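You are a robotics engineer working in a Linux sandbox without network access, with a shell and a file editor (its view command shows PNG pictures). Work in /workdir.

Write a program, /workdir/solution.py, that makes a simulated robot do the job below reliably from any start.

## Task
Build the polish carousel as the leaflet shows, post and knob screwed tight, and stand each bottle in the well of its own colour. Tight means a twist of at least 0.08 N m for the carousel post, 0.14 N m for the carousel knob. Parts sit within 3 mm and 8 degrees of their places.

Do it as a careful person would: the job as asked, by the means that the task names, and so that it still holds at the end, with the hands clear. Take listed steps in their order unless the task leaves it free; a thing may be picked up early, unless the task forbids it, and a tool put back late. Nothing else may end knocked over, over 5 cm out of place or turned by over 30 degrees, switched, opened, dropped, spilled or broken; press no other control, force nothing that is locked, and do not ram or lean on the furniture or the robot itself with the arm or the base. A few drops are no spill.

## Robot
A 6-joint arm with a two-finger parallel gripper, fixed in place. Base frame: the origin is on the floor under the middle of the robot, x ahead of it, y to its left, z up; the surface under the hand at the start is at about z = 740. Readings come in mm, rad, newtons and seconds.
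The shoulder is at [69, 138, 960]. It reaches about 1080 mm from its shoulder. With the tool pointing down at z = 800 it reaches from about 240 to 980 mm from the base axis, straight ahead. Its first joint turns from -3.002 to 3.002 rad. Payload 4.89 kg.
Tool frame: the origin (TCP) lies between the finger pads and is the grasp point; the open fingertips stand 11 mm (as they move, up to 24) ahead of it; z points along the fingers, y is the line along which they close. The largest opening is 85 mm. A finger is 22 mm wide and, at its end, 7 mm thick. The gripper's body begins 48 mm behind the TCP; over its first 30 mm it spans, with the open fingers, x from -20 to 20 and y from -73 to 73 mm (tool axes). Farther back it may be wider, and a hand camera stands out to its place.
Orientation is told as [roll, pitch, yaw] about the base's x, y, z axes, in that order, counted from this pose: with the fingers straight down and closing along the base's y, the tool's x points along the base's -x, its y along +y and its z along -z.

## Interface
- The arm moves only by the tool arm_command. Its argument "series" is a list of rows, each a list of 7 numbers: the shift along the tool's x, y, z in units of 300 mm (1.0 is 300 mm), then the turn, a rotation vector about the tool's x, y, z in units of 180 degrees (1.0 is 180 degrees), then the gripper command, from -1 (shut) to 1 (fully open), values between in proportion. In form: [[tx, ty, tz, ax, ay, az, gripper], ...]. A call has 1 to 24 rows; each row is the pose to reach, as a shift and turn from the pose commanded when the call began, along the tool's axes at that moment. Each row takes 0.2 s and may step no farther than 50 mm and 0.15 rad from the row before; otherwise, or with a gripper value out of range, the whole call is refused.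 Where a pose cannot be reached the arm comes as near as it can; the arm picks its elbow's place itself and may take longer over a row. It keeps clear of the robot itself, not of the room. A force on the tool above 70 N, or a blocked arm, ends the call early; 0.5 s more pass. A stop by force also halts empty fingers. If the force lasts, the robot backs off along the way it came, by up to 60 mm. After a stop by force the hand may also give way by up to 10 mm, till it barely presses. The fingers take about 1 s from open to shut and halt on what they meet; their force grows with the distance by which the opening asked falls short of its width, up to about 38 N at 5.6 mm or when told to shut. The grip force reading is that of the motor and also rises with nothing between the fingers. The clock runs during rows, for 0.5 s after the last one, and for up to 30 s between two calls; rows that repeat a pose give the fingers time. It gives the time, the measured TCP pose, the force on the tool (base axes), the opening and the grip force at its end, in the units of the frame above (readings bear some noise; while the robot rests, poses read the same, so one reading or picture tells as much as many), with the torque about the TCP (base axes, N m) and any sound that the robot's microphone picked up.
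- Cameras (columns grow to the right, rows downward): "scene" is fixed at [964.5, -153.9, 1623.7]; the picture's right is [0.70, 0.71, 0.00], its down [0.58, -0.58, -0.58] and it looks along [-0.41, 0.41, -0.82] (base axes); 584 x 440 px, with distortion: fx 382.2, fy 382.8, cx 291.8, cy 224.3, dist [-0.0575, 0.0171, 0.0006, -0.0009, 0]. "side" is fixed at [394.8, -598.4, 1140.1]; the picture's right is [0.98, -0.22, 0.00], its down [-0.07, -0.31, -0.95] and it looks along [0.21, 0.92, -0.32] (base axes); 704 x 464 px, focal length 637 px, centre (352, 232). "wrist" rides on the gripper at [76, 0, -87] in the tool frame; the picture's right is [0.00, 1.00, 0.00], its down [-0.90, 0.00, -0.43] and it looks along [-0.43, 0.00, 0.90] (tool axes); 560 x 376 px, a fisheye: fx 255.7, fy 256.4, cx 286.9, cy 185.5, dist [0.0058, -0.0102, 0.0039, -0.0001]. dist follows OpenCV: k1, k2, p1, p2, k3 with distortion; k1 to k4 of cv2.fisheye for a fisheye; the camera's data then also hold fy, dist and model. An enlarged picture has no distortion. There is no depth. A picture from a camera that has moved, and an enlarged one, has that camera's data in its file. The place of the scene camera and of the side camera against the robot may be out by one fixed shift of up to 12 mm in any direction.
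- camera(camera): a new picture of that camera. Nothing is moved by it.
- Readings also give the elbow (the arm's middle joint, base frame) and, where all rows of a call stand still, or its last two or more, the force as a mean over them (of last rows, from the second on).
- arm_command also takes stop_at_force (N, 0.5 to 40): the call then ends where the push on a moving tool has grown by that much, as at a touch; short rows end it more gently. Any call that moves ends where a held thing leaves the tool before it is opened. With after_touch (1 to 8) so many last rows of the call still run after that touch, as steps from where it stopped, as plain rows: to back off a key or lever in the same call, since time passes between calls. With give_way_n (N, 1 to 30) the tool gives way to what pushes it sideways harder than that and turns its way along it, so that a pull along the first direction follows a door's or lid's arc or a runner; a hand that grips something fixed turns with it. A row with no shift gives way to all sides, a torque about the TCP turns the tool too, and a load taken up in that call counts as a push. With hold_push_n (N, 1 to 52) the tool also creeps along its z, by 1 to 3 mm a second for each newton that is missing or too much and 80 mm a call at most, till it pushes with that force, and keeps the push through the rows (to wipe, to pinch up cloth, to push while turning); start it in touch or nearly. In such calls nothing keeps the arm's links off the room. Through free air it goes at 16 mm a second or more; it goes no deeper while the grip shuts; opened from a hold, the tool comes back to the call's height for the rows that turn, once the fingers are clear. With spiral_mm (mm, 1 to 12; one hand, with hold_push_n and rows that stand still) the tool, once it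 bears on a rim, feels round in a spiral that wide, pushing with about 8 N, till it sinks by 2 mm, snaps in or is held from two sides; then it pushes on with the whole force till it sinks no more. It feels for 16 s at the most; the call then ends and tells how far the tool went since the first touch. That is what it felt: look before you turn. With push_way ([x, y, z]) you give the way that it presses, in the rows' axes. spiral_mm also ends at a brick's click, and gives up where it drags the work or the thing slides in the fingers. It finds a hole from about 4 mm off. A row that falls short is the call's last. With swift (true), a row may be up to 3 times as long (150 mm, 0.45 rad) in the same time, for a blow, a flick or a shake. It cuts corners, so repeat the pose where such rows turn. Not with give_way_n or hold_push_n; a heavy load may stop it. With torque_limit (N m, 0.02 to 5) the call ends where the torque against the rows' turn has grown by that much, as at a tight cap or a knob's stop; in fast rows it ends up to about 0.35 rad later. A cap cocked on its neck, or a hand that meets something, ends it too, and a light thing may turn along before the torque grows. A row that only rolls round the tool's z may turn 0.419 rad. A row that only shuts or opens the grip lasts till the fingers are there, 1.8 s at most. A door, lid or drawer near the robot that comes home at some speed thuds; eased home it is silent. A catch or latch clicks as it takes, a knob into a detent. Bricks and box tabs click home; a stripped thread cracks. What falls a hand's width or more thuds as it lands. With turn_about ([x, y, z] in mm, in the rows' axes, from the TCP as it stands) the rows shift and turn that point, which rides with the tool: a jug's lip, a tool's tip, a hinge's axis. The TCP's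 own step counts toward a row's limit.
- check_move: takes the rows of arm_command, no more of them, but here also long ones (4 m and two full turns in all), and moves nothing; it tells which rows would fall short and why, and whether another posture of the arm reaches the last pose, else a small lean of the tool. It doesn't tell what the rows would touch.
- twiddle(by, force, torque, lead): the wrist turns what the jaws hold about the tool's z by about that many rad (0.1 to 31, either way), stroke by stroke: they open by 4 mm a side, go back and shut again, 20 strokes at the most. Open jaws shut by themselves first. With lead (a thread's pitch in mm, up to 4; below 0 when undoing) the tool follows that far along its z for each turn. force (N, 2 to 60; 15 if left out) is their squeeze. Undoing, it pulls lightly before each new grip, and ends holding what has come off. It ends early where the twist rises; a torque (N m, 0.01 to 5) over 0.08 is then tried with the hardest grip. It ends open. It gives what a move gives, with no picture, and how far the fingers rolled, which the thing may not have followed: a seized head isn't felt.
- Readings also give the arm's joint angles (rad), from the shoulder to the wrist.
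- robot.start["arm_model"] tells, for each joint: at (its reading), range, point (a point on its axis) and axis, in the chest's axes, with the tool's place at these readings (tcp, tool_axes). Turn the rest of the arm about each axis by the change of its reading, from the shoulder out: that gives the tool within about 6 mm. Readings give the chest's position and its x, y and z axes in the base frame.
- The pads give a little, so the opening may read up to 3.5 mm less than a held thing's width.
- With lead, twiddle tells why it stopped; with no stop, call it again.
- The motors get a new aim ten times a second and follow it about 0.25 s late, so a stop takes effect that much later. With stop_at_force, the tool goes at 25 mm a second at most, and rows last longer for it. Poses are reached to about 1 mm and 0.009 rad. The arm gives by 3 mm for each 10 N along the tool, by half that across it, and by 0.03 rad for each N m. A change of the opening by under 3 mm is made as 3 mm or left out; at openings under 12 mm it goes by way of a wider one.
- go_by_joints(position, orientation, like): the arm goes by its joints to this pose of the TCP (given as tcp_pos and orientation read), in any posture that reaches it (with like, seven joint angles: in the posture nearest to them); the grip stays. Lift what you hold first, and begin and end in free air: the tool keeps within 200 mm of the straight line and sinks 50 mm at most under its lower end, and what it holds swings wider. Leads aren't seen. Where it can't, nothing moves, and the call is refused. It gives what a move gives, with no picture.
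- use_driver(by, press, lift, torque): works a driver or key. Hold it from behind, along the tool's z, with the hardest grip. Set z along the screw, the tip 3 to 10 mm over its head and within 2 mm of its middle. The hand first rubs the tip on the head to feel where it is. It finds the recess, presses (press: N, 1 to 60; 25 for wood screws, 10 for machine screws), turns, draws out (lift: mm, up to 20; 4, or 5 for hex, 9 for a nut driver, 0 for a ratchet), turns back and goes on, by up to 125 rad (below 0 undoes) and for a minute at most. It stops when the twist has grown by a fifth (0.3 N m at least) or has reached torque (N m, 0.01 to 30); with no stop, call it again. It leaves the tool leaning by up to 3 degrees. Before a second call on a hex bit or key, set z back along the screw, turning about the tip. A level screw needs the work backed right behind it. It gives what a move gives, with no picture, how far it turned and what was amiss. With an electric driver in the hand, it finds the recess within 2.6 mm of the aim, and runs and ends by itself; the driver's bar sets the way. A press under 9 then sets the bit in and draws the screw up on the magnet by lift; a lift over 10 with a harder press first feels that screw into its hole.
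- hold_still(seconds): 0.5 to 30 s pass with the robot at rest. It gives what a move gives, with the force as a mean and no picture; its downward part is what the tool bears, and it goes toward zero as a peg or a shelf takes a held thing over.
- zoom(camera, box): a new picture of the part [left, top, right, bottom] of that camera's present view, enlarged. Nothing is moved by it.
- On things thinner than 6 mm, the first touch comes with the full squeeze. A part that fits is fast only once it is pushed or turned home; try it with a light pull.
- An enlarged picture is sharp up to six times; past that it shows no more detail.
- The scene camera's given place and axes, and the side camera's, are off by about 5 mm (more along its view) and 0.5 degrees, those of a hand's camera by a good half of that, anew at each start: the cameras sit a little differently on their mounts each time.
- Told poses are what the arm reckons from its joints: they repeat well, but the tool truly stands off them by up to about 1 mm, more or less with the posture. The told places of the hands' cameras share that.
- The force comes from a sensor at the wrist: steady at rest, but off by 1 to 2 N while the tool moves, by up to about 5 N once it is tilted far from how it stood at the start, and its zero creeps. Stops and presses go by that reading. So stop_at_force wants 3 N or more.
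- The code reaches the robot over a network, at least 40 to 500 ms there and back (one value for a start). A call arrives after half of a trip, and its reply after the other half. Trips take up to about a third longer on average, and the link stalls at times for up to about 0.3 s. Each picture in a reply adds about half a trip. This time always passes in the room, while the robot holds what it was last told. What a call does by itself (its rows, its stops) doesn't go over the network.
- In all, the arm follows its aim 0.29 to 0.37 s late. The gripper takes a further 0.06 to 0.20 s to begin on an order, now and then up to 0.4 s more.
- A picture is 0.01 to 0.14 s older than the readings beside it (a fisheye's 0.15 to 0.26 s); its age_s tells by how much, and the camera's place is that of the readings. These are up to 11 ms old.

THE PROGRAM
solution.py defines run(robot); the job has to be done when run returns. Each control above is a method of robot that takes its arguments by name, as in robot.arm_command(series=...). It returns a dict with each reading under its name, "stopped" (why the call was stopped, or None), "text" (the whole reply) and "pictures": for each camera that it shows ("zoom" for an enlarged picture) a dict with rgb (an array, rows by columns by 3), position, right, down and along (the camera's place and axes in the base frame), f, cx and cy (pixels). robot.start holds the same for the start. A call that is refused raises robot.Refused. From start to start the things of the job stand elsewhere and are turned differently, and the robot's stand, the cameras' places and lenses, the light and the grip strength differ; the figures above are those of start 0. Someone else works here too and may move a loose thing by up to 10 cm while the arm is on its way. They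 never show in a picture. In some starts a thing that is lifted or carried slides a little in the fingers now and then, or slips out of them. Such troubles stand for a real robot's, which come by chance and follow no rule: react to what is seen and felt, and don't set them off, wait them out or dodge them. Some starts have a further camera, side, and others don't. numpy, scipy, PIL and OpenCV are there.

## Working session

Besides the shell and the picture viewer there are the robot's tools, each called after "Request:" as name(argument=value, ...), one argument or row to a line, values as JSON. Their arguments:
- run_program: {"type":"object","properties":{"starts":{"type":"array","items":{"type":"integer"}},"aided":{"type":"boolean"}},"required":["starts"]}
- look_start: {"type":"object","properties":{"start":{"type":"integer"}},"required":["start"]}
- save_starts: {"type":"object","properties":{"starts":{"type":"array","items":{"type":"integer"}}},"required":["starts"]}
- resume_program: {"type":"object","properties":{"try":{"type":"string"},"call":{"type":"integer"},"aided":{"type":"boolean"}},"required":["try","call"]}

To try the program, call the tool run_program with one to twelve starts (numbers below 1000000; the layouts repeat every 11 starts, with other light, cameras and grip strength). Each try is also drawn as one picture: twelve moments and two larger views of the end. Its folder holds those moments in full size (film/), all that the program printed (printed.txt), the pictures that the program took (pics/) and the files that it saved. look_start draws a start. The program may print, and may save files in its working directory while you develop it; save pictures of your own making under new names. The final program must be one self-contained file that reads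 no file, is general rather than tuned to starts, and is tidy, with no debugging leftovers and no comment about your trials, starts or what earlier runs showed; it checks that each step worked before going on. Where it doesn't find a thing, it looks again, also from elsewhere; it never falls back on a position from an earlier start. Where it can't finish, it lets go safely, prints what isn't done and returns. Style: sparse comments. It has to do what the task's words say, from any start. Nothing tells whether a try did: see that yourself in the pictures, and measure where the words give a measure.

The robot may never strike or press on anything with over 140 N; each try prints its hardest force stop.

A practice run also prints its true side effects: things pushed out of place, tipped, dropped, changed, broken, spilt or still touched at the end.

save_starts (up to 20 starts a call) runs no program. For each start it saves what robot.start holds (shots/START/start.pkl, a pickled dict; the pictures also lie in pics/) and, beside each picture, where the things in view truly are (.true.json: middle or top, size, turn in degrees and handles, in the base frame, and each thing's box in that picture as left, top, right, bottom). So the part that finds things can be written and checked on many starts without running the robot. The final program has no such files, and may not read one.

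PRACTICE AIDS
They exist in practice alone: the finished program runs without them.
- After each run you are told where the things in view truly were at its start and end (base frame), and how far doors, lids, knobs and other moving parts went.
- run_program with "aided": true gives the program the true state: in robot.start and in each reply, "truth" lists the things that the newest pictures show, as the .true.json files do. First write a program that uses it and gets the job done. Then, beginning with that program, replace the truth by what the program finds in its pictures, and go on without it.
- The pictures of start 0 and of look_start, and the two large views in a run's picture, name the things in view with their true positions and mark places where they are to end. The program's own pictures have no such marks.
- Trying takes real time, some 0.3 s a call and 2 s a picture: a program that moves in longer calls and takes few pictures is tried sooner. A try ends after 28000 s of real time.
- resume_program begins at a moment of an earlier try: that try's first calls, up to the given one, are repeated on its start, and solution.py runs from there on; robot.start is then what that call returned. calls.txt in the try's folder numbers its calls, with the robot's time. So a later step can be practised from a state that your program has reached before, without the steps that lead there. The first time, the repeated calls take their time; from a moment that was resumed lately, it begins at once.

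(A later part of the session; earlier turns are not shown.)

View /workdir/pics/v.png

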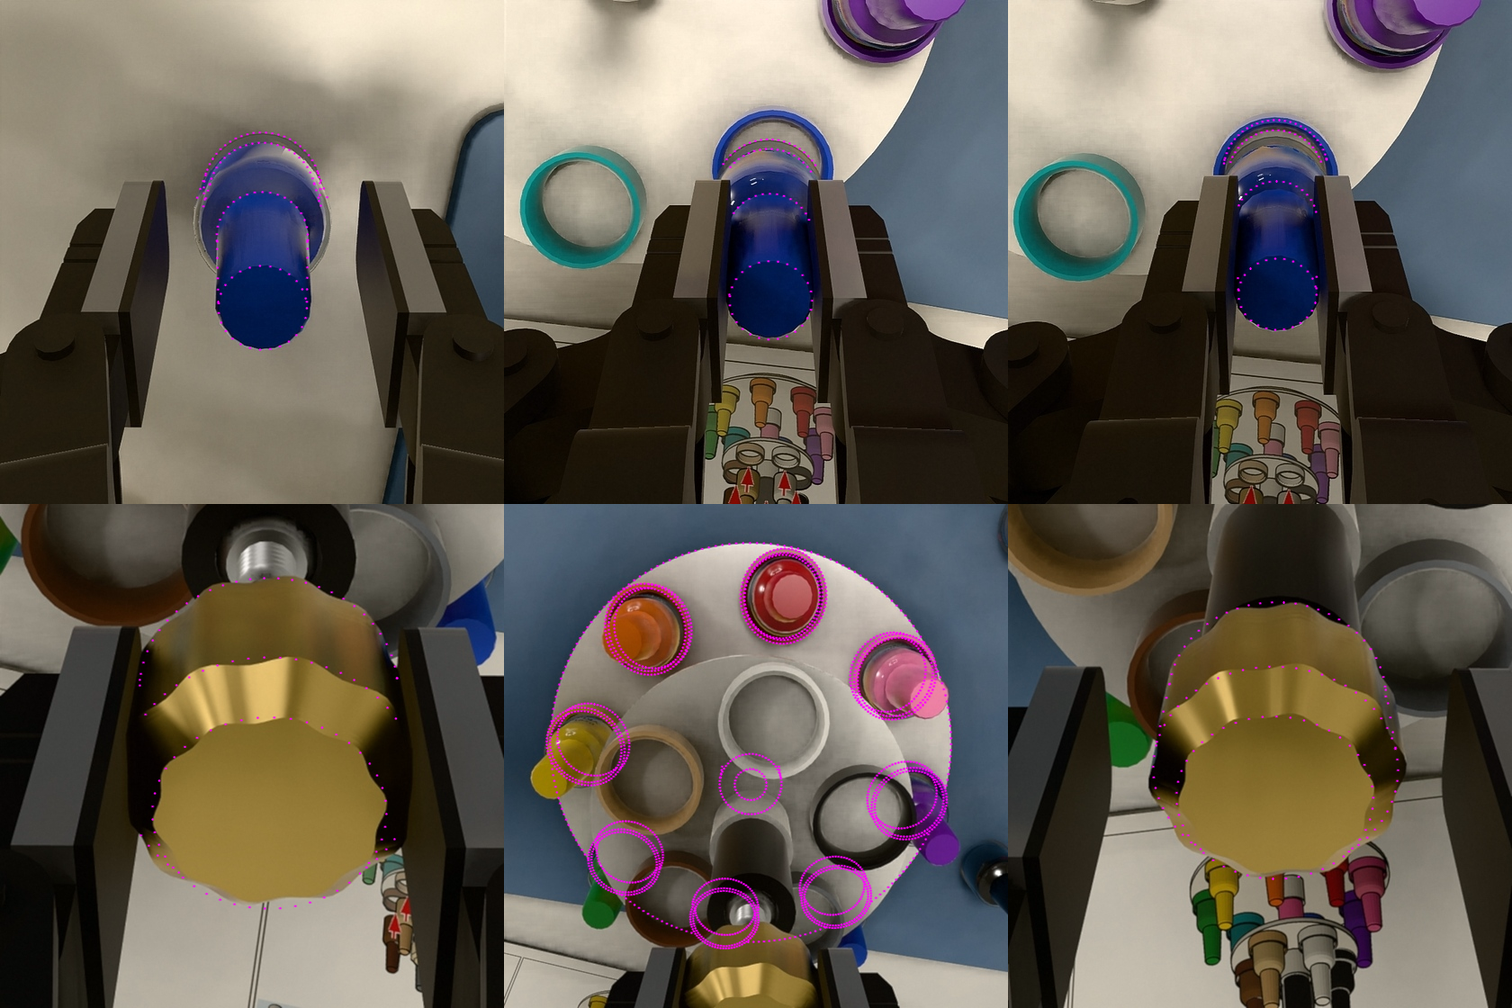

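```bash
cd /workdir && wc -l src/*.py && cat src/a_head.py src/b_vision.py
```

```text
  237 src/a_head.py
  155 src/b_vision.py
  150 src/c_arm.py
  188 src/d_find.py
  144 src/e_bench.py
  440 src/f_job.py
   25 src/x_collect.py
   74 src/z_debug.py
 1413 total
"""Builds the polish carousel and stands each bottle in the well of its colour. Lengths in mm, angles in rad."""
import copy
from collections import namedtuple
from functools import lru_cache
from itertools import product

import cv2
import numpy as np
from scipy.optimize import linear_sum_assignment
from scipy.spatial.transform import Rotation

UP = np.array([0.0, 0.0, 1.0])
TOOL_DOWN = np.diag([-1.0, 1.0, -1.0])
TABLE_Z = 740.0
MAT_THICKNESS = 6.0
LEAFLET_HEIGHT = 250.0
DISC_THICKNESS = 4.0
THREAD_LEAD = 1.25
WELL_RING = {'large tier': 77.8, 'small tier': 39.75}
BOTTLES = {'large tier': ['red', 'orange', 'yellow', 'green', 'teal', 'blue', 'purple', 'pink'],
           'small tier': ['white', 'beige', 'brown', 'grey', 'black']}
TIER_OF = {colour: tier for tier, colours in BOTTLES.items() for colour in colours}

# The leaflet's steps, and the height of each part's foot in the finished carousel.
STEPS = [['post'], ['large tier'], BOTTLES['large tier'], ['pink sleeve'], ['small tier'], ['black sleeve'],
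         ['knob'], BOTTLES['small tier']]
NAMES = ['base'] + [name for step in STEPS for name in step]
SEATS = {'base': 0, 'post': 22, 'large tier': 22, 'pink sleeve': 52, 'small tier': 104, 'black sleeve': 134,
         'knob': 180}
POST_TOP = 189.0
CAROUSEL_RADIUS = 97.5
THREAD_START = {'post': 4.0, 'knob': 8.0}
TIGHTENING_TORQUE = {'post': 0.13, 'knob': 0.19}

# Where each kind is gripped: height on its axis, how far that point is ahead of the TCP, width, leans of the tool.
GRIPS = {'post': (133, 12, 14, [0]), 'knob': (13, 14, 29, [0]), 'large tier': (23, 12, 28, [-0.7]),
         'small tier': (24, 17, 28, [0]), 'pink sleeve': (38, 12, 24, [-0.6, 0.6, -0.7, 0]),
         'black sleeve': (28, 10, 24, [0, -0.35, 0.35, -0.65]),
         'bottle': (53, 11, 16, [0, -0.3, 0.3, -0.55, 0.55, -0.72, 0.72])}
FINGER_PLAY = 20.0
HOVER = 95.0

# Colours as they look beside the white table.
MAT_COLOUR = (0.42, 0.54, 0.67)
COLOURS = {'red': (0.6, 0.02, 0.1), 'orange': (0.86, 0.41, 0.04), 'yellow': (0.94, 0.83, 0.08),
           'green': (0.04, 0.53, 0.22), 'teal': (0.07, 0.62, 0.69), 'blue': (0.08, 0.29, 0.77),
           'purple': (0.33, 0.06, 0.6), 'pink': (0.92, 0.44, 0.69), 'white': (0.93, 0.93, 0.96),
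           'beige': (0.68, 0.55, 0.41), 'brown': (0.3, 0.14, 0.06), 'grey': (0.43, 0.46, 0.51),
           'black': (0.02, 0.04, 0.08), 'pink sleeve': (0.58, 0.24, 0.47), 'black sleeve': (0.02, 0.09, 0.17),
           'knob': (0.76, 0.63, 0.28)}


def well_centres(kind):
    return circle(len(BOTTLES[kind])) * WELL_RING[kind] + DISC_THICKNESS * UP


@lru_cache(maxsize=None)
def circle(count):
    angles = np.arange(count) * 2 * np.pi / count
    return np.c_[np.cos(angles), np.sin(angles), np.zeros(count)]


def tier_shape(kind, radius):
    wells = [(x, y, z, 16, 18, 18, 16.5, 'TtBb') for x, y, z in well_centres(kind)]
    return [(0, 0, 0, 4, radius, radius, 7.2, 'T'), (0, 0, 4, 30, 14, 14, 7.2, 'TtS')] + wells


# A shape is a list of upright frusta: x, y, foot z, top z, foot radius, top radius, bore radius, and the edges
# that show in a picture (T/B outer top/bottom rim, t/b inner rims, S the two sides, g for clear glass).
SHAPES = {
    'base': [(0, 0, 0, 10, 69.5, 69.5, 0, 'TB'), (0, 0, 10, 19, 69.5, 24, 0, ''), (0, 0, 19, 22, 24, 20, 0, 'T'),
             (0, 0, 22, 31.2, 3.9, 3.9, 0, 'BS'), (0, 0, 31.2, 32, 3.9, 3, 0, 'T')],
    'post': [(0, 0, 0, 156, 7, 7, 0, 'BS'), (0, 0, 156, 158, 7, 5.6, 0, 'T'),
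             (0, 0, 158, 166.2, 3.9, 3.9, 0, 'BS'), (0, 0, 166.2, 167, 3.9, 3, 0, 'T')],
    'large tier': tier_shape('large tier', 97.5),
    'small tier': tier_shape('small tier', 59.5),
    'pink sleeve': [(0, 0, 0, 52, 12, 12, 7.2, 'TtBbS')],
    'black sleeve': [(0, 0, 0, 44, 12, 12, 7.2, 'TtBbS')],
    'knob': [(0, 0, 0, 16.8, 14.5, 14.5, 0, 'TBS'), (0, 0, 16.8, 22, 14.5, 11.2, 0, 'T')],
    'bottle': [(0, 0, 0, 29, 14.3, 14.5, 0, 'BSg'), (0, 0, 5, 30, 12.7, 12.7, 0, 'BS'),
               (0, 0, 30, 35.5, 12.7, 9, 0, ''), (0, 0, 35.5, 69, 8.9, 6.6, 0, 'TBS')],
}
LEAST_SCORE = {'base': 0.5, 'post': 0.3, 'large tier': 0.5, 'small tier': 0.5, 'pink sleeve': 0.55,
               'black sleeve': 0.5, 'knob': 0.55, 'bottle': 0.38}


class Trouble(Exception):
    """A step did not go as expected."""


def turn(vector):
    return Rotation.from_rotvec(vector).as_matrix()


def turn_of(matrix):
    return Rotation.from_matrix(matrix).as_rotvec()


def turn_onto(a, b):
    axis = np.cross(a, b)
    return turn(unit(axis) * np.arctan2(norm(axis), a @ b))


def norm(v):
    return np.linalg.norm(v, axis=-1)


def unit(v):
    return v / (norm(v)[..., None] + 1e-12)


def wrap(angle):
    return (angle + np.pi) % (2 * np.pi) - np.pi


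def at_height(point, z):
    return np.array([point[0], point[1], z], float)


def tool_axes(yaw, lean=0.0):
    """Tool pointing down; a negative lean tips the wrist toward the camera's side."""
    return turn(yaw * UP) @ turn([0, lean, 0]) @ TOOL_DOWN


class Thing:
    """A part with the pose of the middle of its foot."""

    def __init__(self, name, pos=(0, 0, 0), axes=None):
        self.name, self.kind = name, 'bottle' if name in TIER_OF else name
        self.pos = np.array(pos, float)
        self.axes = np.eye(3) if axes is None else axes
        self.shape = SHAPES[self.kind]
        self.height = max(s[3] for s in self.shape)
        self.radius = self.shape[0][5]
        self.score = 0.0

    @property
    def label(self):
        return f'{self.name} bottle' if self.name in TIER_OF else self.name

    @property
    def axis(self):
        return self.axes[:, 2]

    @property
    def middle(self):
        return self.along(self.height / 2)

    @property
    def head(self):
        """Middle and radius of a ball round the thing's upper end."""
        half = min(self.height / 2, 35)
        return self.along(self.height - half), np.hypot(half, self.radius) + 8

    @property
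    def upright(self):
        return self.axis[2] > 0.9

    @property
    def yaw(self):
        return np.arctan2(self.axes[1, 0], self.axes[0, 0])

    def along(self, height):
        return self.pos + height * self.axis

    def to_world(self, points):
        return points @ self.axes.T + self.pos

    def posed(self, pos, axes=None):
        other = copy.copy(self)
        other.pos, other.axes = np.array(pos, float), self.axes if axes is None else axes
        return other

    def spun(self, angle):
        return self.posed(self.pos, self.axes @ turn(angle * UP))

    def turned(self, vector, pivot):
        return self.posed(pivot + turn(vector) @ (self.pos - pivot), turn(vector) @ self.axes)

    def laid(self, spot, heading):
        axes = turn(heading * UP) @ turn([0, np.pi / 2, 0])
        return self.posed(spot + self.radius * UP - self.height / 2 * axes[:, 2], axes)

    def outline(self, eye, spacing):
        """Points and directions of the edges that can be seen from eye."""
        local = (eye - self.pos) @ self.axes
        points, ways = [], []
        for x, y, z0, z1, r0, r1, bore, edges in self.shape:
            for key, r, z in (('T', r1, z1), ('B', r0, z0), ('t', bore, z1), ('b', bore, z0)):
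                if key in edges:
                    ring = circle(max(10, int(2 * np.pi * min(r, 50) / spacing)))
                    points.append(ring * r + [x, y, z])
                    ways.append(ring[:, [1, 0, 2]] * [-1, 1, 0])
            e = local - [x, y, z0]
            cosine = (r0 + (r1 - r0) / (z1 - z0) * e[2]) / (np.hypot(e[0], e[1]) + 1e-9)
            if 'S' in edges and abs(cosine) < 1:
                count = int(np.clip((z1 - z0) * norm(unit(e)[:2]) / spacing, 2, 40 / spacing))
                share = (np.arange(count)[:, None] + 0.5) / count
                for side in (-1, 1):
                    angle = np.arctan2(e[1], e[0]) + side * np.arccos(cosine)
                    out = np.array([np.cos(angle), np.sin(angle), 0])
                    a, b = out * r0 + [x, y, z0], out * r1 + [x, y, z1]
                    points.append(a + (b - a) * share)
                    ways.append(np.tile(unit(b - a), (count, 1)))
        points, ways = self.to_world(np.vstack(points)), np.vstack(ways) @ self.axes.T
        seen = ~self.hides(points, eye)
        return points[seen], ways[seen]

    def hides(self, points, eye, grow=-0.15):
        p = (points - self.pos) @ self.axes
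        d = unit((eye - points) @ self.axes)
        hidden = np.zeros(len(p), bool)
        middle = [0, 0, self.height / 2] - p
        if ((middle ** 2).sum(1) - (middle * d).sum(1) ** 2 > (self.radius + self.height / 2) ** 2).all():
            return hidden
        dz = np.where(abs(d[:, 2]) < 1e-6, 1e-6, d[:, 2])
        a = (d[:, :2] ** 2).sum(1)
        for x, y, z0, z1, r0, r1, bore, _ in (s for s in self.shape if 'g' not in s[7]):
            t0, t1 = (z0 - p[:, 2]) / dz, (z1 - p[:, 2]) / dz
            near, far = np.maximum(np.minimum(t0, t1), 0), np.maximum(t0, t1)
            q = p[:, :2] - [x, y]
            slope = (r1 - r0) / (z1 - z0)
            r, dr = r0 + grow + slope * (p[:, 2] - z0), slope * dz
            b = (q * d[:, :2]).sum(1)
            t = np.stack([near, far, np.clip((r * dr - b) / (a - dr * dr + 1e-12), near, far)])
            off = a * t * t + 2 * b * t + (q * q).sum(1)
            outside_bore = off.max(0) > (bore - grow) ** 2 if bore else True
            hidden |= (far > near) & (off < (r + dr * t) ** 2).any(0) & outside_bore
        return hidden

    def columns(self):
        """Upright cylinders (x, y, radius, top) that cover the thing and all beneath it."""
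        if abs(self.axis[2]) > 0.97:
            return [(*self.to_world(np.array([x, y, z1]))[:2], max(r0, r1),
                     max(self.along(z0)[2], self.along(z1)[2])) for x, y, z0, z1, r0, r1, _, _ in self.shape]
        spots = [self.along(h) for h in np.linspace(4, self.height - 4, 2 + int(self.height / 10))]
        return [(x, y, self.radius + 1, z + self.radius * norm(self.axis[:2])) for x, y, z in spots]


class View:
    """An enlarged (hence undistorted) picture of the wrist camera."""

    def __init__(self, picture, mount, hand_boxes):
        self.rgb = picture['rgb']
        self.told_eye = np.array(picture['position'], float)
        self.told_axes = turn(turn_of(np.array([picture['right'], picture['down'], picture['along']], float).T))
        self.f, self.centre = picture['f'], np.array([picture['cx'], picture['cy']])
        self.set_mount(mount)
        self.tones = np.sqrt(self.rgb.astype(np.float32) + 8) * 20
        self.smooth = cv2.GaussianBlur(self.tones, (0, 0), 0.9)
        self.fields = {}
        self.light = np.ones(3)
        self.clear = np.zeros(self.rgb.shape[:2], np.uint8)
        self.clear[3:-3, 3:-3] = 1
        for corners in hand_boxes:
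            cv2.fillConvexPoly(self.clear, cv2.convexHull(self.project(corners).astype(np.int32)), 0)

    def set_mount(self, mount):
        self.eye = self.told_eye + self.told_axes @ mount[:3]
        self.axes = self.told_axes @ turn(mount[3:])

    def project(self, points):
        q = (points - self.eye) @ self.axes
        return np.clip(q[..., :2] / np.maximum(q[..., 2:], 1.0) * self.f + self.centre, -9000, 9000)

    def pixel_size(self, point):
        return max((point - self.eye) @ self.axes[:, 2], 20.0) / self.f

    def shows(self, pixels):
        return sample(self.clear, pixels, cv2.INTER_NEAREST) > 0

    def edge_field(self, blur):
        """Doubled-angle direction of the colour edges, of length near 1 wherever there is a distinct edge."""
        level = max(0, int(round(2 * np.log2(blur))))
        if level not in self.fields:
            blur = 2 ** (level / 2)
            image = cv2.GaussianBlur(self.tones, (0, 0), blur)
            gx, gy = (cv2.Sobel(image, cv2.CV_32F, *order, scale=blur / 8) for order in ((1, 0), (0, 1)))
            xx, xy, yy = (gx * gx).sum(2), (gx * gy).sum(2), (gy * gy).sum(2)
            self.fields[level] = np.dstack([xx - yy, 2 * xy]) / (xx + yy + 16)[..., None]
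        return self.fields[level]

    def edges_of(self, thing, spacing, others=()):
        points, ways = thing.outline(self.eye, spacing)
        pixels = self.project(points)
        normals = unit(self.project(points + 0.1 * ways) - pixels)[:, ::-1] * [-1, 1]
        seen = self.shows(pixels)
        for other in others:
            seen &= ~other.hides(points, self.eye)
        return points, pixels, normals, seen

    def nearest_edges(self, pixels, normals, reach):
        """Offset along each normal to the likeliest edge, and that edge's strength."""
        steps = np.arange(-np.ceil(reach) - 1, np.ceil(reach) + 1.1, 0.5)
        profile = sample(self.smooth, pixels[:, None] + normals[:, None] * steps[:, None], cv2.INTER_CUBIC)
        slope = norm(profile[:, 2:] - profile[:, :-2])
        before, here, after, steps = slope[:, :-2], slope[:, 1:-1], slope[:, 2:], steps[2:-2]
        merit = np.sqrt(here) * ((here >= before) & (here >= after)) * np.exp(-0.7 * (steps / reach) ** 2)
        best = np.arange(len(merit)), merit.argmax(1)
        shift = 0.5 * (before[best] - after[best]) / (before[best] - 2 * here[best] + after[best] - 1e-6)
        return steps[best[1]] + 0.5 * np.clip(shift, -1, 1), here[best] * (merit[best] > 0)


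def sample(image, pixels, mode=cv2.INTER_LINEAR):
    grid = pixels.astype(np.float32).reshape(len(pixels), -1, 2)
    return cv2.remap(image, grid, None, mode).reshape(pixels.shape[:-1] + image.shape[2:])


def grid_around(half, step):
    x, y = np.meshgrid(*(np.arange(-n, n + 1) * step for n in np.ones(2) * half // step), indexing='ij')
    return np.dstack([x, y, 0 * x])


def match(views, thing, shifts, blur, others=()):
    """How well the pictures' edges follow the thing's outline (1 at best), for each shift of the thing."""
    total, weight = np.zeros(len(shifts)), np.zeros(len(shifts))
    for view in views:
        size = view.pixel_size(thing.middle)
        beyond = abs(view.project(thing.middle) - len(view.rgb) / 2).max() - len(view.rgb) / 2
        if beyond * size > thing.radius + thing.height / 2:
            continue
        points, _, normals, seen = view.edges_of(thing, max(2.0, 2.5 * blur, thing.radius / 20), others)
        if others:
            points, normals = points[seen], normals[seen]
        if len(points) < 8:
            continue
        pixels = view.project(points + shifts[:, None])
        doubled = np.c_[normals[:, 0] ** 2 - normals[:, 1] ** 2, 2 * normals[:, 0] * normals[:, 1]]
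        shown = view.shows(pixels) * (min(len(points) / 30, 1) if others else 1)
        total += ((sample(view.edge_field(blur / size), pixels) * doubled).sum(2) * shown).mean(1)
        weight += shown.mean(1)
    return total / np.maximum(weight, 0.6)


def search(views, thing, half, step, postures=None, others=()):
    """The best matching copy of the thing within half of its place."""
    shifts = grid_around(half, step).reshape(-1, 3)
    found = []
    for posture in postures or [thing]:
        scores = match(views, posture, shifts, 0.65 * step, others)
        found.append(posture.posed(posture.pos + shifts[scores.argmax()]))
        found[-1].score = scores.max()
    return max(found, key=lambda t: t.score)


def edge_equations(view, thing, pivot, reach, others):
    """Rows for a shift and turn of the thing and of the camera on its mount, the gaps to close, their weights."""
    size = view.pixel_size(thing.middle)
    points, pixels, normals, seen = view.edges_of(thing, max(1.0, 3 * size), others)
    if seen.sum() < 8:
        return np.zeros((0, 12)), np.zeros(0), np.zeros(0)
    points, pixels, normals = points[seen], pixels[seen], normals[seen]
    gaps, strength = view.nearest_edges(pixels, normals, max(reach / size, 1.5))
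    q = (points - view.eye) @ view.axes
    across = np.c_[normals, -(normals * q[:, :2]).sum(1) / q[:, 2]]
    world = across @ view.axes.T
    rows = np.c_[world, np.cross(points - pivot, world), -across, -np.cross(q, across)]
    return rows, gaps * q[:, 2] / view.f, np.clip(strength / 8, 0, 1) ** 2


def refine(views, thing, slack, reaches=(2.0, 1.2, 0.7, 0.4), frame=None, pivot=None, others=(), mount=None):
    """Fits the thing's pose to the edges. slack: how far it may shift along and turn about the frame's axes.

    With mount given, that error of the camera's mounting is fitted too, in place."""
    frame = np.eye(3) if frame is None else frame
    pivot = thing.middle if pivot is None else pivot
    scale = np.r_[slack, np.repeat([3.0, 0.005], 3) * (mount is not None)]
    start, state = thing, np.zeros(12)
    for reach in reaches:
        parts = [edge_equations(view, thing, pivot, reach, others) for view in views]
        rows, gaps, trust = (np.concatenate(column) for column in zip(*parts))
        rows = np.c_[rows[:, :3] @ frame, rows[:, 3:6] @ frame, rows[:, 6:]] * scale
        step = np.zeros(12)
        for _ in range(6):
            weights = 2 * trust / (1 + ((gaps - rows @ step) / (0.3 * reach)) ** 2)
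            step = np.linalg.solve((rows.T * weights) @ rows + np.eye(12), rows.T @ (weights * gaps) - state)
        state += step
        shift, spin = frame @ (state * scale)[:3], turn(frame @ (state * scale)[3:6])
        thing = start.posed(pivot + shift + spin @ (start.pos - pivot), spin @ start.axes)
        if mount is not None:
            mount += (step * scale)[6:]
            for view in views:
                view.set_mount(mount)
    thing.score = match(views, thing, np.zeros((1, 3)), 0.5, others)[0]
    return thing


def refit(views, thing, slack, half, others):
    """Fits the thing where it is thought to be, or within half of there if it matches clearly better."""
    starts = thing, search(views, thing, half, 1.5, others=others)
    kept, moved = (refine(views, t, slack, (2.5, 1.5, 0.8, 0.5), t.axes, t.head[0], others) for t in starts)
    return moved if moved.score > kept.score + 0.08 else kept
```

```bash
cd /workdir && cat src/f_job.py src/z_debug.py
```

```text
class Job:
    def __init__(self, robot):
        self.arm = Arm(robot)
        self.home = self.arm.tcp, self.arm.axes
        self.bench = None
        self.hold = self.taken_from = None

    # ----- looking -----

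    def go(self, tcp, axes):
        if self.bench and self.bench.placed:
            self.arm.travel(*self.bench.route(tcp, axes, self.hold))
        else:
            self.arm.travel((at_height(self.arm.aim, max(self.arm.aim[2], tcp[2])), self.arm.aim_axes), (tcp, axes))

    def look(self, point, radius):
        view = self.arm.look(point, radius)
        if self.bench:
            self.bench.ground.gauge_light(view)
        return view

    def look_from(self, point, distance, radius, yaw=0.0, lean=0.0):
        self.go(*self.arm.vantage(point, distance, yaw, lean))
        return self.look(point, radius)

    def find_mat(self):
        mat_z = TABLE_Z + MAT_THICKNESS
        for bearing in (0, 0.7, -0.7, 1.4, -1.4):
            spot, views = turn(bearing * UP) @ at_height(self.home[0], mat_z), []
            try:
                for _ in range(5):
                    views.append(self.look_from(spot, 580, 900))
                    ground = Ground(views, mat_z)
                    if norm(ground.centre - spot) < 40:
                        return ground, views
                    spot = ground.centre
            except Trouble as trouble:
                print(trouble)
        raise Trouble('the mat is not to be found')

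    def get_bearings(self):
        """Finds the mat and all on it, and gauges the camera's mounting on the large tier."""
        arm, self.bench = self.arm, None
        ground, views = self.find_mat()
        grid = grid_around(550, 5) + ground.centre
        tiers = sweep(views, postures('large tier', False), grid, ground.outside(grid) < 60, ())
        if not tiers:
            raise Trouble('the large tier is not to be seen')
        tier = max(tiers, key=lambda t: t.score)
        views = [self.look_from(tier.middle, distance, 110, yaw, lean)
                 for distance, yaw, lean in ((370, -1.4, 0), (420, 0, -0.45), (390, 1.6, 0.35))]
        tier = refine(views, tier, [5, 5, 3, 0, 0, 0.1], (6, 5, 4, 3, 2, 1.2, 0.7, 0.5), mount=arm.mount)
        if tier.score < 0.7:
            arm.mount[:] = 0
            raise Trouble('the pictures of the large tier do not agree')
        self.bench = Bench(arm, ground)
        scan = self.scan()
        self.bench.ground = Ground(scan, tier.pos[2])
        self.take_stock(scan)
        for yaw in (1.9, -1.2):
            tcp, axes = arm.vantage(tier.middle, 190, yaw)
            self.go(self.bench.raised(tcp, axes, None, self.bench.columns(), True), axes)
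            views.append(self.look(tier.middle, 110))
        if min(refine([view], tier, [3, 3, 3, 0, 0, 0.05]).score for view in views[-2:]) > 0.7:
            tier = refine(views, tier, [5, 5, 3, 0, 0, 0.1], (2, 1.2, 0.7, 0.5, 0.4), mount=arm.mount)
            self.bench.ground.mat_z = self.bench.centre[2] = tier.pos[2]

    def scan(self, attempt=0):
        ground = self.bench.ground
        self.arm.grip(85.0)
        lanes = np.linspace(-1, 1, 12) * (ground.half[1] + 70)
        if ground.local(self.arm.tcp)[1] > 0:
            lanes = lanes[::-1]
        spots = [[-70 if (i + attempt) % 2 else 80, y, 0] for i, y in enumerate(lanes)]
        yaw = (0, 0.5, -0.5)[attempt % 3]
        return [self.look_from(ground.centre + ground.axes @ spot, 410, 220, yaw) for spot in spots]

    def take_stock(self, views, afresh=True):
        """Works out from a scan what is on the carousel and where the other things are."""
        bench = self.bench
        for view in views:
            bench.ground.gauge_light(view)
        if bench.placed:
            self.follow_carousel(views)
        known, bench.loose = bench.loose, {}
        for name, thing in known.items():
            seen = refine(views, thing, slack_of(thing), (3, 1.5, 1), thing.axes)
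            if not afresh and name not in bench.placed and seen.score > 1.4 * LEAST_SCORE[thing.kind]:
                if colour_gap(colour_of(views, seen), name) < 0.45 and name not in BOTTLES:
                    bench.loose[name] = seen
        wanted = [name for name in NAMES if name not in bench.placed and name not in bench.loose]
        found = recognise(views, bench.ground, wanted, bench.things())
        for name in BOTTLES.keys() & found:
            wells = name_wells(views, found[name])
            first = wells[BOTTLES[name][0]]
            found[name] = found[name].spun(2 * np.pi * first / len(wells))
            bench.wells.update({colour: (well - first) % len(wells) for colour, well in wells.items()})
        if not bench.placed:
            if 'base' not in found:
                raise Trouble('the base is not to be seen')
            bench.centre, bench.placed = at_height(found.pop('base').pos, bench.ground.mat_z), ['base']
        bench.loose = {name: bench.ground.bear(thing) for name, thing in {**bench.loose, **found}.items()}

    def follow_carousel(self, views):
        bench = self.bench
        for name in [n for n in BOTTLES if n in bench.placed] or ['base']:
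            part, others = bench.seat(name), bench.things(but=name)
            seen = refine(views, part, slack_of(part), (3, 2, 1), others=others)
            if seen.score < LEAST_SCORE[name]:
                seen = search(views, part, 110, 5, [p.posed(part.pos) for p in postures(name, False)])
                seen = refine(views, seen, slack_of(part), (5, 3, 2, 1))
                if name in BOTTLES:
                    pitch = 2 * np.pi / len(BOTTLES[name])
                    seen = seen.spun(pitch * name_wells(views, seen)[BOTTLES[name][0]])
            bench.recentre(seen)
        for step in STEPS:
            for name in step:
                if self.is_seated(views, name):
                    bench.placed += [name] * (name not in bench.placed)
                elif name in TIER_OF and name in bench.placed:
                    bench.placed.remove(name)
            if step[0] not in TIER_OF and step[0] not in bench.placed:
                break

    def is_seated(self, views, name):
        seat = self.bench.seat(name)
        others = [self.bench.seat(n) for n in self.bench.placed if n != name]
        seen = refine(views, seat, [1, 1, 1, 0.02, 0.02, 0.05], (2.5, 1.5, 1, 0.6), others=others)
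        return seen.score > LEAST_SCORE[seat.kind] and norm(seen.middle - seat.middle) < 3.5

    def sight(self, thing, wide):
        """The loose thing as it is seen from here; trouble if it or a neighbour is not where it was."""
        bench = self.bench
        view = self.look(thing.middle, 130) if wide else self.look(*thing.head)
        others = bench.things(but=thing.name)
        seen = bench.ground.bear(refit([view], thing, slack_of(thing), 6 if thing.upright else 18, others))
        if seen.score < LEAST_SCORE[thing.kind] or colour_gap(colour_of([view], seen, others), thing.name) > 0.8:
            raise Trouble(f'the {thing.label} is not where it was')
        for other in bench.loose.values():
            rest = bench.things(but=other.name)
            if other.name != thing.name and view.edges_of(other, 3, rest)[3].mean() > 0.8:
                if search([view], other, 4.5, 1.5, others=rest).score < 0.22:
                    raise Trouble(f'the {other.label} is not where it was')
        bench.loose[thing.name] = seen
        return seen

    def sight_post(self, tcp, axes):
        """Measures the post's top from two sides, with the arm posed as it will be to put a part on it."""
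        bench, views = self.bench, []
        post = bench.seat('post')
        self.arm.grip(70.0)
        for side in (-40, 40):
            self.go(tcp + side * axes[:, 1], axes)
            views.append(self.look(post.along(post.height - 12), 30))
        seen = refit(views, post, [3, 3, 1, 0.003, 0.003, 0], 6, bench.things(but='post'))
        if seen.score < LEAST_SCORE['post']:
            raise Trouble('the post is not where it was')
        bench.recentre(seen)

    def sight_platform(self):
        """Looks past the held thing at the base or tier that it goes onto."""
        bench, held = self.bench, self.held()
        name = TIER_OF.get(held.name, 'large tier' if 'large tier' in bench.placed else 'base')
        part, others = bench.seat(name), bench.things(but=name) + [held]
        view = self.look(part.middle, part.radius + 10)
        if view.edges_of(part, 3, others)[3].mean() > 0.15:
            seen = refine([view], part, [3, 3, 1, 0, 0, 0.1], (5, 3, 2, 1.2, 0.7, 0.5), others=others)
            if seen.score < 0.4:
                raise Trouble(f'the {name} is not where it was')
            if held.kind in ('bottle', 'post') or norm((seen.pos - part.pos)[:2]) > 3:
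                bench.recentre(seen)

    # ----- carrying -----

    def held(self):
        arm = self.arm
        return self.hold.posed(arm.tcp + arm.axes @ self.hold.pos, arm.axes @ self.hold.axes)

    def note_hold(self, thing):
        self.hold = thing.posed(self.arm.axes.T @ (thing.pos - self.arm.tcp), self.arm.axes.T @ thing.axes)

    def is_gripping(self):
        return self.hold is not None and abs(self.arm.width - GRIPS[self.hold.kind][2]) < 5.5

    def sight_held(self):
        """Measures how the thing sits in the fingers, for it may have slid or tipped."""
        arm, held = self.arm, self.held()
        if not self.is_gripping():
            raise Trouble(f'the {held.label} is not in the fingers')
        view = self.look(held.along(max(held.height / 2, held.height - 60)), min(held.height / 2, 40) + held.radius)
        across, pivot = arm.axes[:, 1], arm.tcp + 14 * arm.axes[:, 2]
        frame = np.c_[np.cross(across, held.axis), across, held.axis]
        slack = [0.3, 0.3, 2, 0.4 / held.height, 0.7 / held.height, 0.05 * (held.kind in BOTTLES)]

        def merit(thing, blur):
            change = norm(thing.axis - held.axis) * (0.3 + held.height / 200) + 0.004 * norm(thing.middle - held.middle)
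            return match([view], thing, np.zeros((1, 3)), blur)[0] - min(change, 0.15)

        tipped = [held.turned(tip * across, pivot) for tip in np.linspace(-0.36, 0.36, 19)]
        starts = sorted((t.posed(t.pos - slide * UP) for t in tipped for slide in np.arange(-4.5, 14, 1.5)),
                        key=lambda t: -merit(t, 1.0))[:6]
        seen = max((refine([view], t, slack, (1.5, 1, 0.6, 0.4, 0.3), frame, pivot) for t in [held] + starts),
                   key=lambda t: merit(t, 0.35))
        if seen.score < 0.25:
            raise Trouble(f'the {held.label} is not to be made out in the fingers')
        self.note_hold(seen)

    def take(self, thing, pose):
        arm, width = self.arm, GRIPS[thing.kind][2]
        relative = thing.posed(pose[1].T @ (thing.pos - pose[0]), pose[1].T @ thing.axes)
        arm.opening = width + FINGER_PLAY
        self.go(pose[0] + HOVER * UP, pose[1])
        thing = self.sight(thing, wide=True)
        tcp, axes = tool_pose(thing, relative)
        arm.travel((tcp + 45 * UP, axes), step=20, settle=1)
        if arm.shift(tcp - arm.aim, 4.5, touch=6, settle=2):
            raise Trouble(f'the hand met something on its way to the {thing.label}')
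        thing = self.sight(thing, wide=not thing.upright)
        off = tool_pose(thing, relative)[0] - arm.tcp
        if norm(off) > 1.5:
            arm.shift(off, settle=2)
        arm.grip(0.0)
        self.note_hold(thing.posed(thing.pos - arm.axes[:, 1] * (arm.axes[:, 1] @ (thing.middle - arm.tcp))))
        self.taken_from = thing
        if not self.is_gripping():
            raise Trouble(f'the fingers did not close on the {thing.label}')
        del self.bench.loose[thing.name]

    def hover(self, place, height, nudge=0.0):
        """Brings the held thing over the place; returns the place spun to suit the hand."""
        arm = self.arm
        for _ in range(4):
            held = self.held()
            if place.kind not in BOTTLES:
                place = place.posed(place.pos, turn_onto(held.axis, place.axis) @ held.axes)
            tcp, axes = tool_pose(place.posed(place.pos + height * UP + nudge), self.hold)
            off, tip = tcp - arm.tcp, turn_of(axes @ arm.axes.T)
            if norm(tip) < 0.012:
                off, tip = place.pos + height * UP + nudge - held.pos, 0 * tip
                if norm(off[:2]) < 0.6 and abs(off[2]) < 3:
                    break
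            arm.travel((arm.aim + off, turn(tip) @ arm.aim_axes), step=15)

    def lower(self, place, entry, force):
        """Lowers the held thing until it bears; returns how far it then is above the place."""
        for end, step in ((entry + 5, 4.5), (entry - 14, 1.2), (5, 4.5), (-6, 1.2)):
            drop = self.held().middle[2] - place.middle[2] - max(end, -6)
            if drop > 1 and self.arm.shift(-drop * UP, step, touch=force):
                break
        return self.held().middle[2] - place.middle[2]

    def carry_over(self, places, height):
        """Carries the held thing over whichever place suits the hand best, and returns that place."""
        spins = [0.0] if self.hold.kind in BOTTLES else None
        costs, poses = self.bench.options(places, self.hold, spins)
        costs += [abs(self.arm.heading(*pose) - self.arm.heading(self.arm.tcp, self.arm.axes)) for pose in poses]
        if not np.isfinite(costs).any():
            raise Trouble(f'the {self.hold.label} cannot be put down as it is held')
        tcp, axes = poses[costs.argmin()]
        self.go(tcp + height * UP, axes)
        return places[costs.argmin() * len(places) // len(poses)]

    def let_go(self):
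        arm, self.hold = self.arm, None
        arm.grip(min(arm.width + FINGER_PLAY - 4, 85.0))
        arm.travel((self.bench.raised(arm.aim + 20 * UP, arm.aim_axes, None, self.bench.columns()), arm.aim_axes),
                   step=20)

    def set_down(self, places):
        place = self.carry_over(places, 25)
        self.sight_held()
        self.hover(place, 20)
        self.lower(place, 0, 4)
        self.bench.loose[place.name] = place
        self.let_go()

    def mount(self, name):
        """Puts the held thing at its place in the carousel."""
        bench = self.bench
        rim = {'bottle': 12, 'post': 10}.get(self.hold.kind) or POST_TOP - SEATS[name]
        self.carry_over([bench.seat(name)], rim + 20)
        self.sight_held()
        self.sight_platform()
        for nudge in [0.0, 0.0, *(1.6 * circle(6))]:
            self.hover(bench.seat(name), rim + 8, nudge)
            left = self.lower(bench.seat(name), rim, 4 if name in THREAD_START or name in TIER_OF else 10)
            if abs(left - THREAD_START.get(name, -1)) < 3.2:
                break
            if 0 < left < rim - 25:
                self.sight_held()
                if self.lower(bench.seat(name), rim, 18) < 12:
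                    break
            self.arm.shift((bench.seat(name).pos[2] + rim + 12 - self.held().pos[2]) * UP, 8, settle=2)
            self.sight_held()
        else:
            raise Trouble(f'the {self.hold.label} does not go into its place')
        if name in THREAD_START:
            self.screw(name)
        self.let_go()
        seat = bench.seat(name)
        if not self.is_seated([self.look(*seat.head)], name):
            raise Trouble(f'the {seat.label} is not to be seen at its place')
        bench.placed.append(name)

    def screw(self, name):
        arm, bench = self.arm, self.bench
        part, self.hold = self.held(), None
        height, depth, _, _ = GRIPS[name]
        for _ in range(8):
            reply = arm.robot.twiddle(by=13, force=20, torque=TIGHTENING_TORQUE[name], lead=THREAD_LEAD)
            arm.rest()
            arm.opening = arm.width
            seat, others = bench.seat(name), bench.things(but=name)
            sunk = reply['fingers rolled'] * THREAD_LEAD / (2 * np.pi)
            part = seat.posed(at_height(part.pos, max(part.pos[2] - sunk, seat.pos[2])))
            view = self.look(part.along(part.height - 12), 30)
            part = refit([view], part, [2, 2, 0.3, 0, 0, 0], 4.5, others)
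            if part.score < LEAST_SCORE[name]:
                raise Trouble(f'the {name} is not to be seen on its thread')
            if 'torque asked for' in (reply['stopped'] or ''):
                bench.recentre(part)
                return
            axes = turn_onto(arm.axes[:, 2], -UP) @ arm.axes
            arm.travel((part.along(height + depth), axes), step=5)
        raise Trouble(f'the {name} does not come tight')

    # ----- the steps -----

    def free_spot(self, thing):
        """A bare spot on the mat with room round it, clear of the carousel and within easy reach."""
        bench, ground = self.bench, self.bench.ground
        grid = grid_around(ground.half - 30, 4) @ ground.axes.T + at_height(ground.centre, ground.mat_z)
        columns = np.vstack([bench.columns(), [*bench.centre[:2], CAROUSEL_RADIUS + 10, 0]])
        room = (norm(grid[..., None, :2] - columns[:, :2]) - columns[:, 2]).min(2)
        room = np.minimum(np.minimum(room, 20 - ground.outside(grid)), 70 if thing.upright else 130)
        merit = room - 0.02 * norm(grid - thing.pos) - 0.3 * np.maximum(norm(grid[..., :2]) - 720, 0)
        views = []
        for _ in range(4):
            best = np.unravel_index(merit.argmax(), merit.shape)
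            if views and edginess(views, grid, 20)[best] < 0.08:
                return grid[best]
            views.append(self.look_from(grid[best], 300, 130))
            edges = edginess(views, grid, 20)
            merit -= 500 * edges * (edges < 0.99)
        raise Trouble('there is no bare spot on the mat')

    def move_aside(self, thing):
        """Stands the thing on a free spot, or else lays it there so that it can be stood up next."""
        bench, spot = self.bench, self.free_spot(thing)
        standing = [thing.posed(spot, thing.axes if thing.upright else np.eye(3))]
        sideways = np.arctan2(spot[1], spot[0]) + np.array([-1.9, -1.57, 1.57, 1.9])
        for places in [standing] + [[thing.laid(spot, heading) for heading in sideways]] * (not thing.upright):
            plan = bench.plan(thing, places)
            if plan:
                self.take(thing, plan.take)
                self.set_down(places)
                return True
        return False

    def make_room(self, thing):
        """Moves the thing, or failing that a neighbour, to where the hand gets at it."""
        gaps = {name: side_gaps(t.columns(), thing.columns()).min() for name, t in self.bench.loose.items()}
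        names = [name for name in sorted(gaps, key=gaps.get) if gaps[name] < 45 and name not in BOTTLES]
        if not any(self.move_aside(self.bench.loose[name]) for name in names):
            raise Trouble(f'the hand does not get at the {thing.label}')

    def advance(self, names):
        """Does the next thing that a step of the leaflet needs."""
        bench = self.bench
        things = [bench.loose[name] for name in names if name in bench.loose]
        if not things:
            raise Trouble(f'the {Thing(names[0]).label} is not to be seen')
        things.sort(key=lambda t: (not t.upright, norm(t.pos - bench.centre)))
        if names == ['large tier']:
            bench.yaws['large tier'] = things[0].yaw
            for other in bench.loose.values():
                if side_gaps(other.columns(), [(*bench.centre[:2], CAROUSEL_RADIUS, 0)]).min() < 8:
                    if other is not things[0]:
                        return self.make_room(other)
        for thing in things:
            plan = thing.upright and bench.plan(thing, [bench.seat(thing.name)])
            if plan:
                if thing.kind not in ('bottle', 'post'):
                    tcp, axes = plan.put
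                    self.sight_post(tcp + (POST_TOP + 5 - SEATS[thing.name]) * UP, axes)
                self.take(thing, plan.take)
                return self.mount(thing.name)
        return self.make_room(things[0])

    def free_hand(self):
        """Puts back what the hand holds, and lifts it clear."""
        self.arm.rest()
        if self.is_gripping():
            self.set_down([self.taken_from])
        elif self.bench and self.bench.placed:
            self.let_go()

    def build(self):
        for attempt in range(3):
            try:
                self.get_bearings()
                break
            except Trouble as trouble:
                print(trouble)
                if attempt == 2:
                    raise
        for step in STEPS:
            setbacks = 0
            for _ in range(5 * len(step) + 15):
                names = [name for name in step if name not in self.bench.placed]
                if not names:
                    break
                try:
                    self.advance(names)
                except Trouble as trouble:
                    print(trouble)
                    setbacks += 1
                    if setbacks > 5 + len(step):
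                        raise
                    self.free_hand()
                    self.take_stock(self.scan(setbacks - 1), afresh=setbacks % 3 == 0)
            else:
                raise Trouble('no headway')


def run(robot):
    job = Job(robot)
    try:
        job.build()
        print('the carousel is built and all bottles stand in their wells')
    except (Trouble, robot.Refused) as trouble:
        missing = [Thing(name).label for name in NAMES[1:] if not job.bench or name not in job.bench.placed]
        print(f'stopped: {trouble}; not done: {", ".join(missing)}')
    try:
        job.free_hand()
        job.go(*job.home)
    except (Trouble, robot.Refused) as trouble:
        print(f'the hand could not withdraw: {trouble}')


# ---------------- development hooks (not part of the final program) ----------------
import pickle as _pk, time as _tm, traceback as _tb, builtins as _bi
np.set_printoptions(suppress=True, linewidth=200)
_LIMIT = 5
_LOG = open('log.txt', 'w'); _S = {'n': 0, 'job': None, 't0': _tm.time(), 'quiet': 0}
def _log(*a):
    j = _S['job']; _LOG.write(f"[{j.arm.reply['time'] if j else 0:6.0f} r{_tm.time()-_S['t0']:5.0f}] " + ' '.join(map(str, a)) + '\n'); _LOG.flush()
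def print(*a):
    _log('PRINT', *a); j = _S['job']; _S['quiet'] += 1
    if _S['quiet'] == _LIMIT: raise SystemError('dev stop')
    _bi.print(f"{j.arm.reply['time'] if j else 0:.0f}:", *[str(x)[:150] for x in a])
def _wrap(cls, name, before=None, after=None):
    f = getattr(cls, name)
    def g(self, *a, **k):
        if before: before(self, *a, **k)
        r = f(self, *a, **k)
        if after: after(self, r, *a, **k)
        return r
    setattr(cls, name, g)
def _r(v, n=1): return np.round(np.asarray(v, float), n)
def _saved(self, v, *a):
    _S['n'] += 1; v.id = _S['n']
    _pk.dump(dict(jpg=cv2.imencode('.jpg', v.rgb, [1, 97])[1], position=v.told_eye, right=v.told_axes[:, 0], down=v.told_axes[:, 1], along=v.told_axes[:, 2], f=v.f, cx=v.centre[0], cy=v.centre[1], clear=cv2.imencode('.png', v.clear)[1], mount=self.mount.copy(), tcp=self.tcp, axes=self.axes, id=v.id), _VF); _VF.flush()
_VF = open('views.pkl', 'wb'); _FF = open('fits.pkl', 'wb')
_wrap(Arm, 'look', after=_saved)
_refine = refine
def _fit(who, views, thing, r):
    _log('  fit', who, thing.name, 'v', [v.id for v in views][-2:], _r(r.score, 2), 'pos', _r(r.pos), 'moved', _r(r.pos - thing.pos), *(['axis', _r(r.axis[:2], 3)] if abs(r.axis[:2]).max() > 1e-3 else []), *(['yaw', _r(np.degrees(r.yaw))] if r.kind in BOTTLES else []))
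    _pk.dump((who, thing.name, [v.id for v in views], thing.pos, thing.axes, r.pos, r.axes, r.score), _FF); _FF.flush()
def _who():
    who = _tb.extract_stack(limit=4); return who[-3].name if who[-3].name[0] != '<' else who[-4].name
def refine(views, thing, slack, *a, **k):
    r = _refine(views, thing, slack, *a, **k); who = _who()
    if who == 'sight_held': _S['hv'] = views
    if who not in ('sweep', 'refit', 'sight_held', 'take_stock') and not (who == 'is_seated' and len(views) > 5 and r.score < .2): _fit(who, views, thing, r)
    return r
_refit = refit
def refit(views, thing, *a, **k):
    r = _refit(views, thing, *a, **k); _fit(_who(), views, thing, r); return r
_wrap(Job, '__init__', after=lambda s, r, *a: _S.update(job=s))
_wrap(Job, 'get_bearings', after=lambda s, r: _log('bearings mat', _r(s.bench.ground.centre), _r(s.bench.ground.half), _r(s.bench.ground.mat_z), 'mount', _r(s.arm.mount * [1, 1, 1, 1e3, 1e3, 1e3])))
_wrap(Job, 'take_stock', after=lambda s, r, v, **k: _log('STOCK v', v[0].id, 'placed', s.bench.placed, 'centre', _r(s.bench.centre), '; '.join(f"{n} {_r(t.middle, 0)} {t.score:.2f}{'' if t.upright else ' LYING'}" for n, t in s.bench.loose.items()), 'MISSING', [n for n in NAMES if n not in s.bench.placed and n not in s.bench.loose]))
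def _ly(a): return f"lean {np.arccos(np.clip(-a[2, 2], -1, 1)):.2f} yaw {np.arctan2(-a[0, 1], a[1, 1]):.2f}"
_wrap(Bench, 'plan', after=lambda s, r, t, p: _log('PLAN', t.name, r and (float(_r(r[0])), _ly(r.take[1]), _ly(r.put[1]))))
_wrap(Job, 'take', after=lambda s, r, t, *a: _log('took', t.name, 'width', s.arm.width, 'hold', _r(s.hold.pos), _r(s.hold.axis, 3)))
def _held_after(s, r):
    b, h = _S['before'], s.held(); g = GRIPS[h.kind][0]
    _log('  held v', _S['n'], _r(h.score, 2), 'slid', _r(s.arm.axes.T @ (h.along(g) - b.along(g))), 'tipped', _r(s.arm.axes.T @ turn_of(h.axes @ b.axes.T), 3), 'w', s.arm.width, 'Fz', s.arm.reply['contact_force'][2])
    _pk.dump(('sight_held', h.name, [_S['n']], b.pos, b.axes, h.pos, h.axes, h.score), _FF); _FF.flush()
_wrap(Job, 'sight_held', before=lambda s: _S.update(before=s.held()), after=_held_after)
_wrap(Job, 'hover', after=lambda s, r, p, *a: _log('  hover off', _r(s.held().pos - p.pos), _r(s.held().axis - p.axis, 3)))
_wrap(Job, 'lower', after=lambda s, r, p, *a: _log('  lowered', _r(r), 'xy', _r(s.held().pos - p.pos)[:2], 'F', _r(s.arm.reply['contact_force']), (s.arm.reply['stopped'] or '')[:30]))
_wrap(Job, 'free_spot', after=lambda s, r, t: _log('spot for', t.name, _r(r, 0)))
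_run = run
def run(robot):
    class R:
        Refused = robot.Refused; start = robot.start
        def __getattr__(s, n):
            def f(**k):
                r = getattr(robot, n)(**k)
                if n == 'twiddle': _log('  twiddle', r.get('fingers rolled'), r.get('strokes'), r['stopped'], 'tcp', _r(r['tcp_pos']), 'w', r['gripper_width'])
                elif r.get('stopped') and 'as much as was asked' not in r['stopped']: _log('  STOPPED', r['stopped'], _r(r['tcp_pos']), _r(r['contact_force']))
                for key in r:
                    if 'sound' in key or 'heard' in key: _log('  SOUND', n, r[key])
                return r
            return f
    try: _run(R())
    except SystemError:
        _bi.print('DEV STOP')
    except Exception:
        _log(_tb.format_exc()); _bi.print('CRASH', _tb.format_exc()[-400:])
    _log('end', _S['n'], 'pictures')
```

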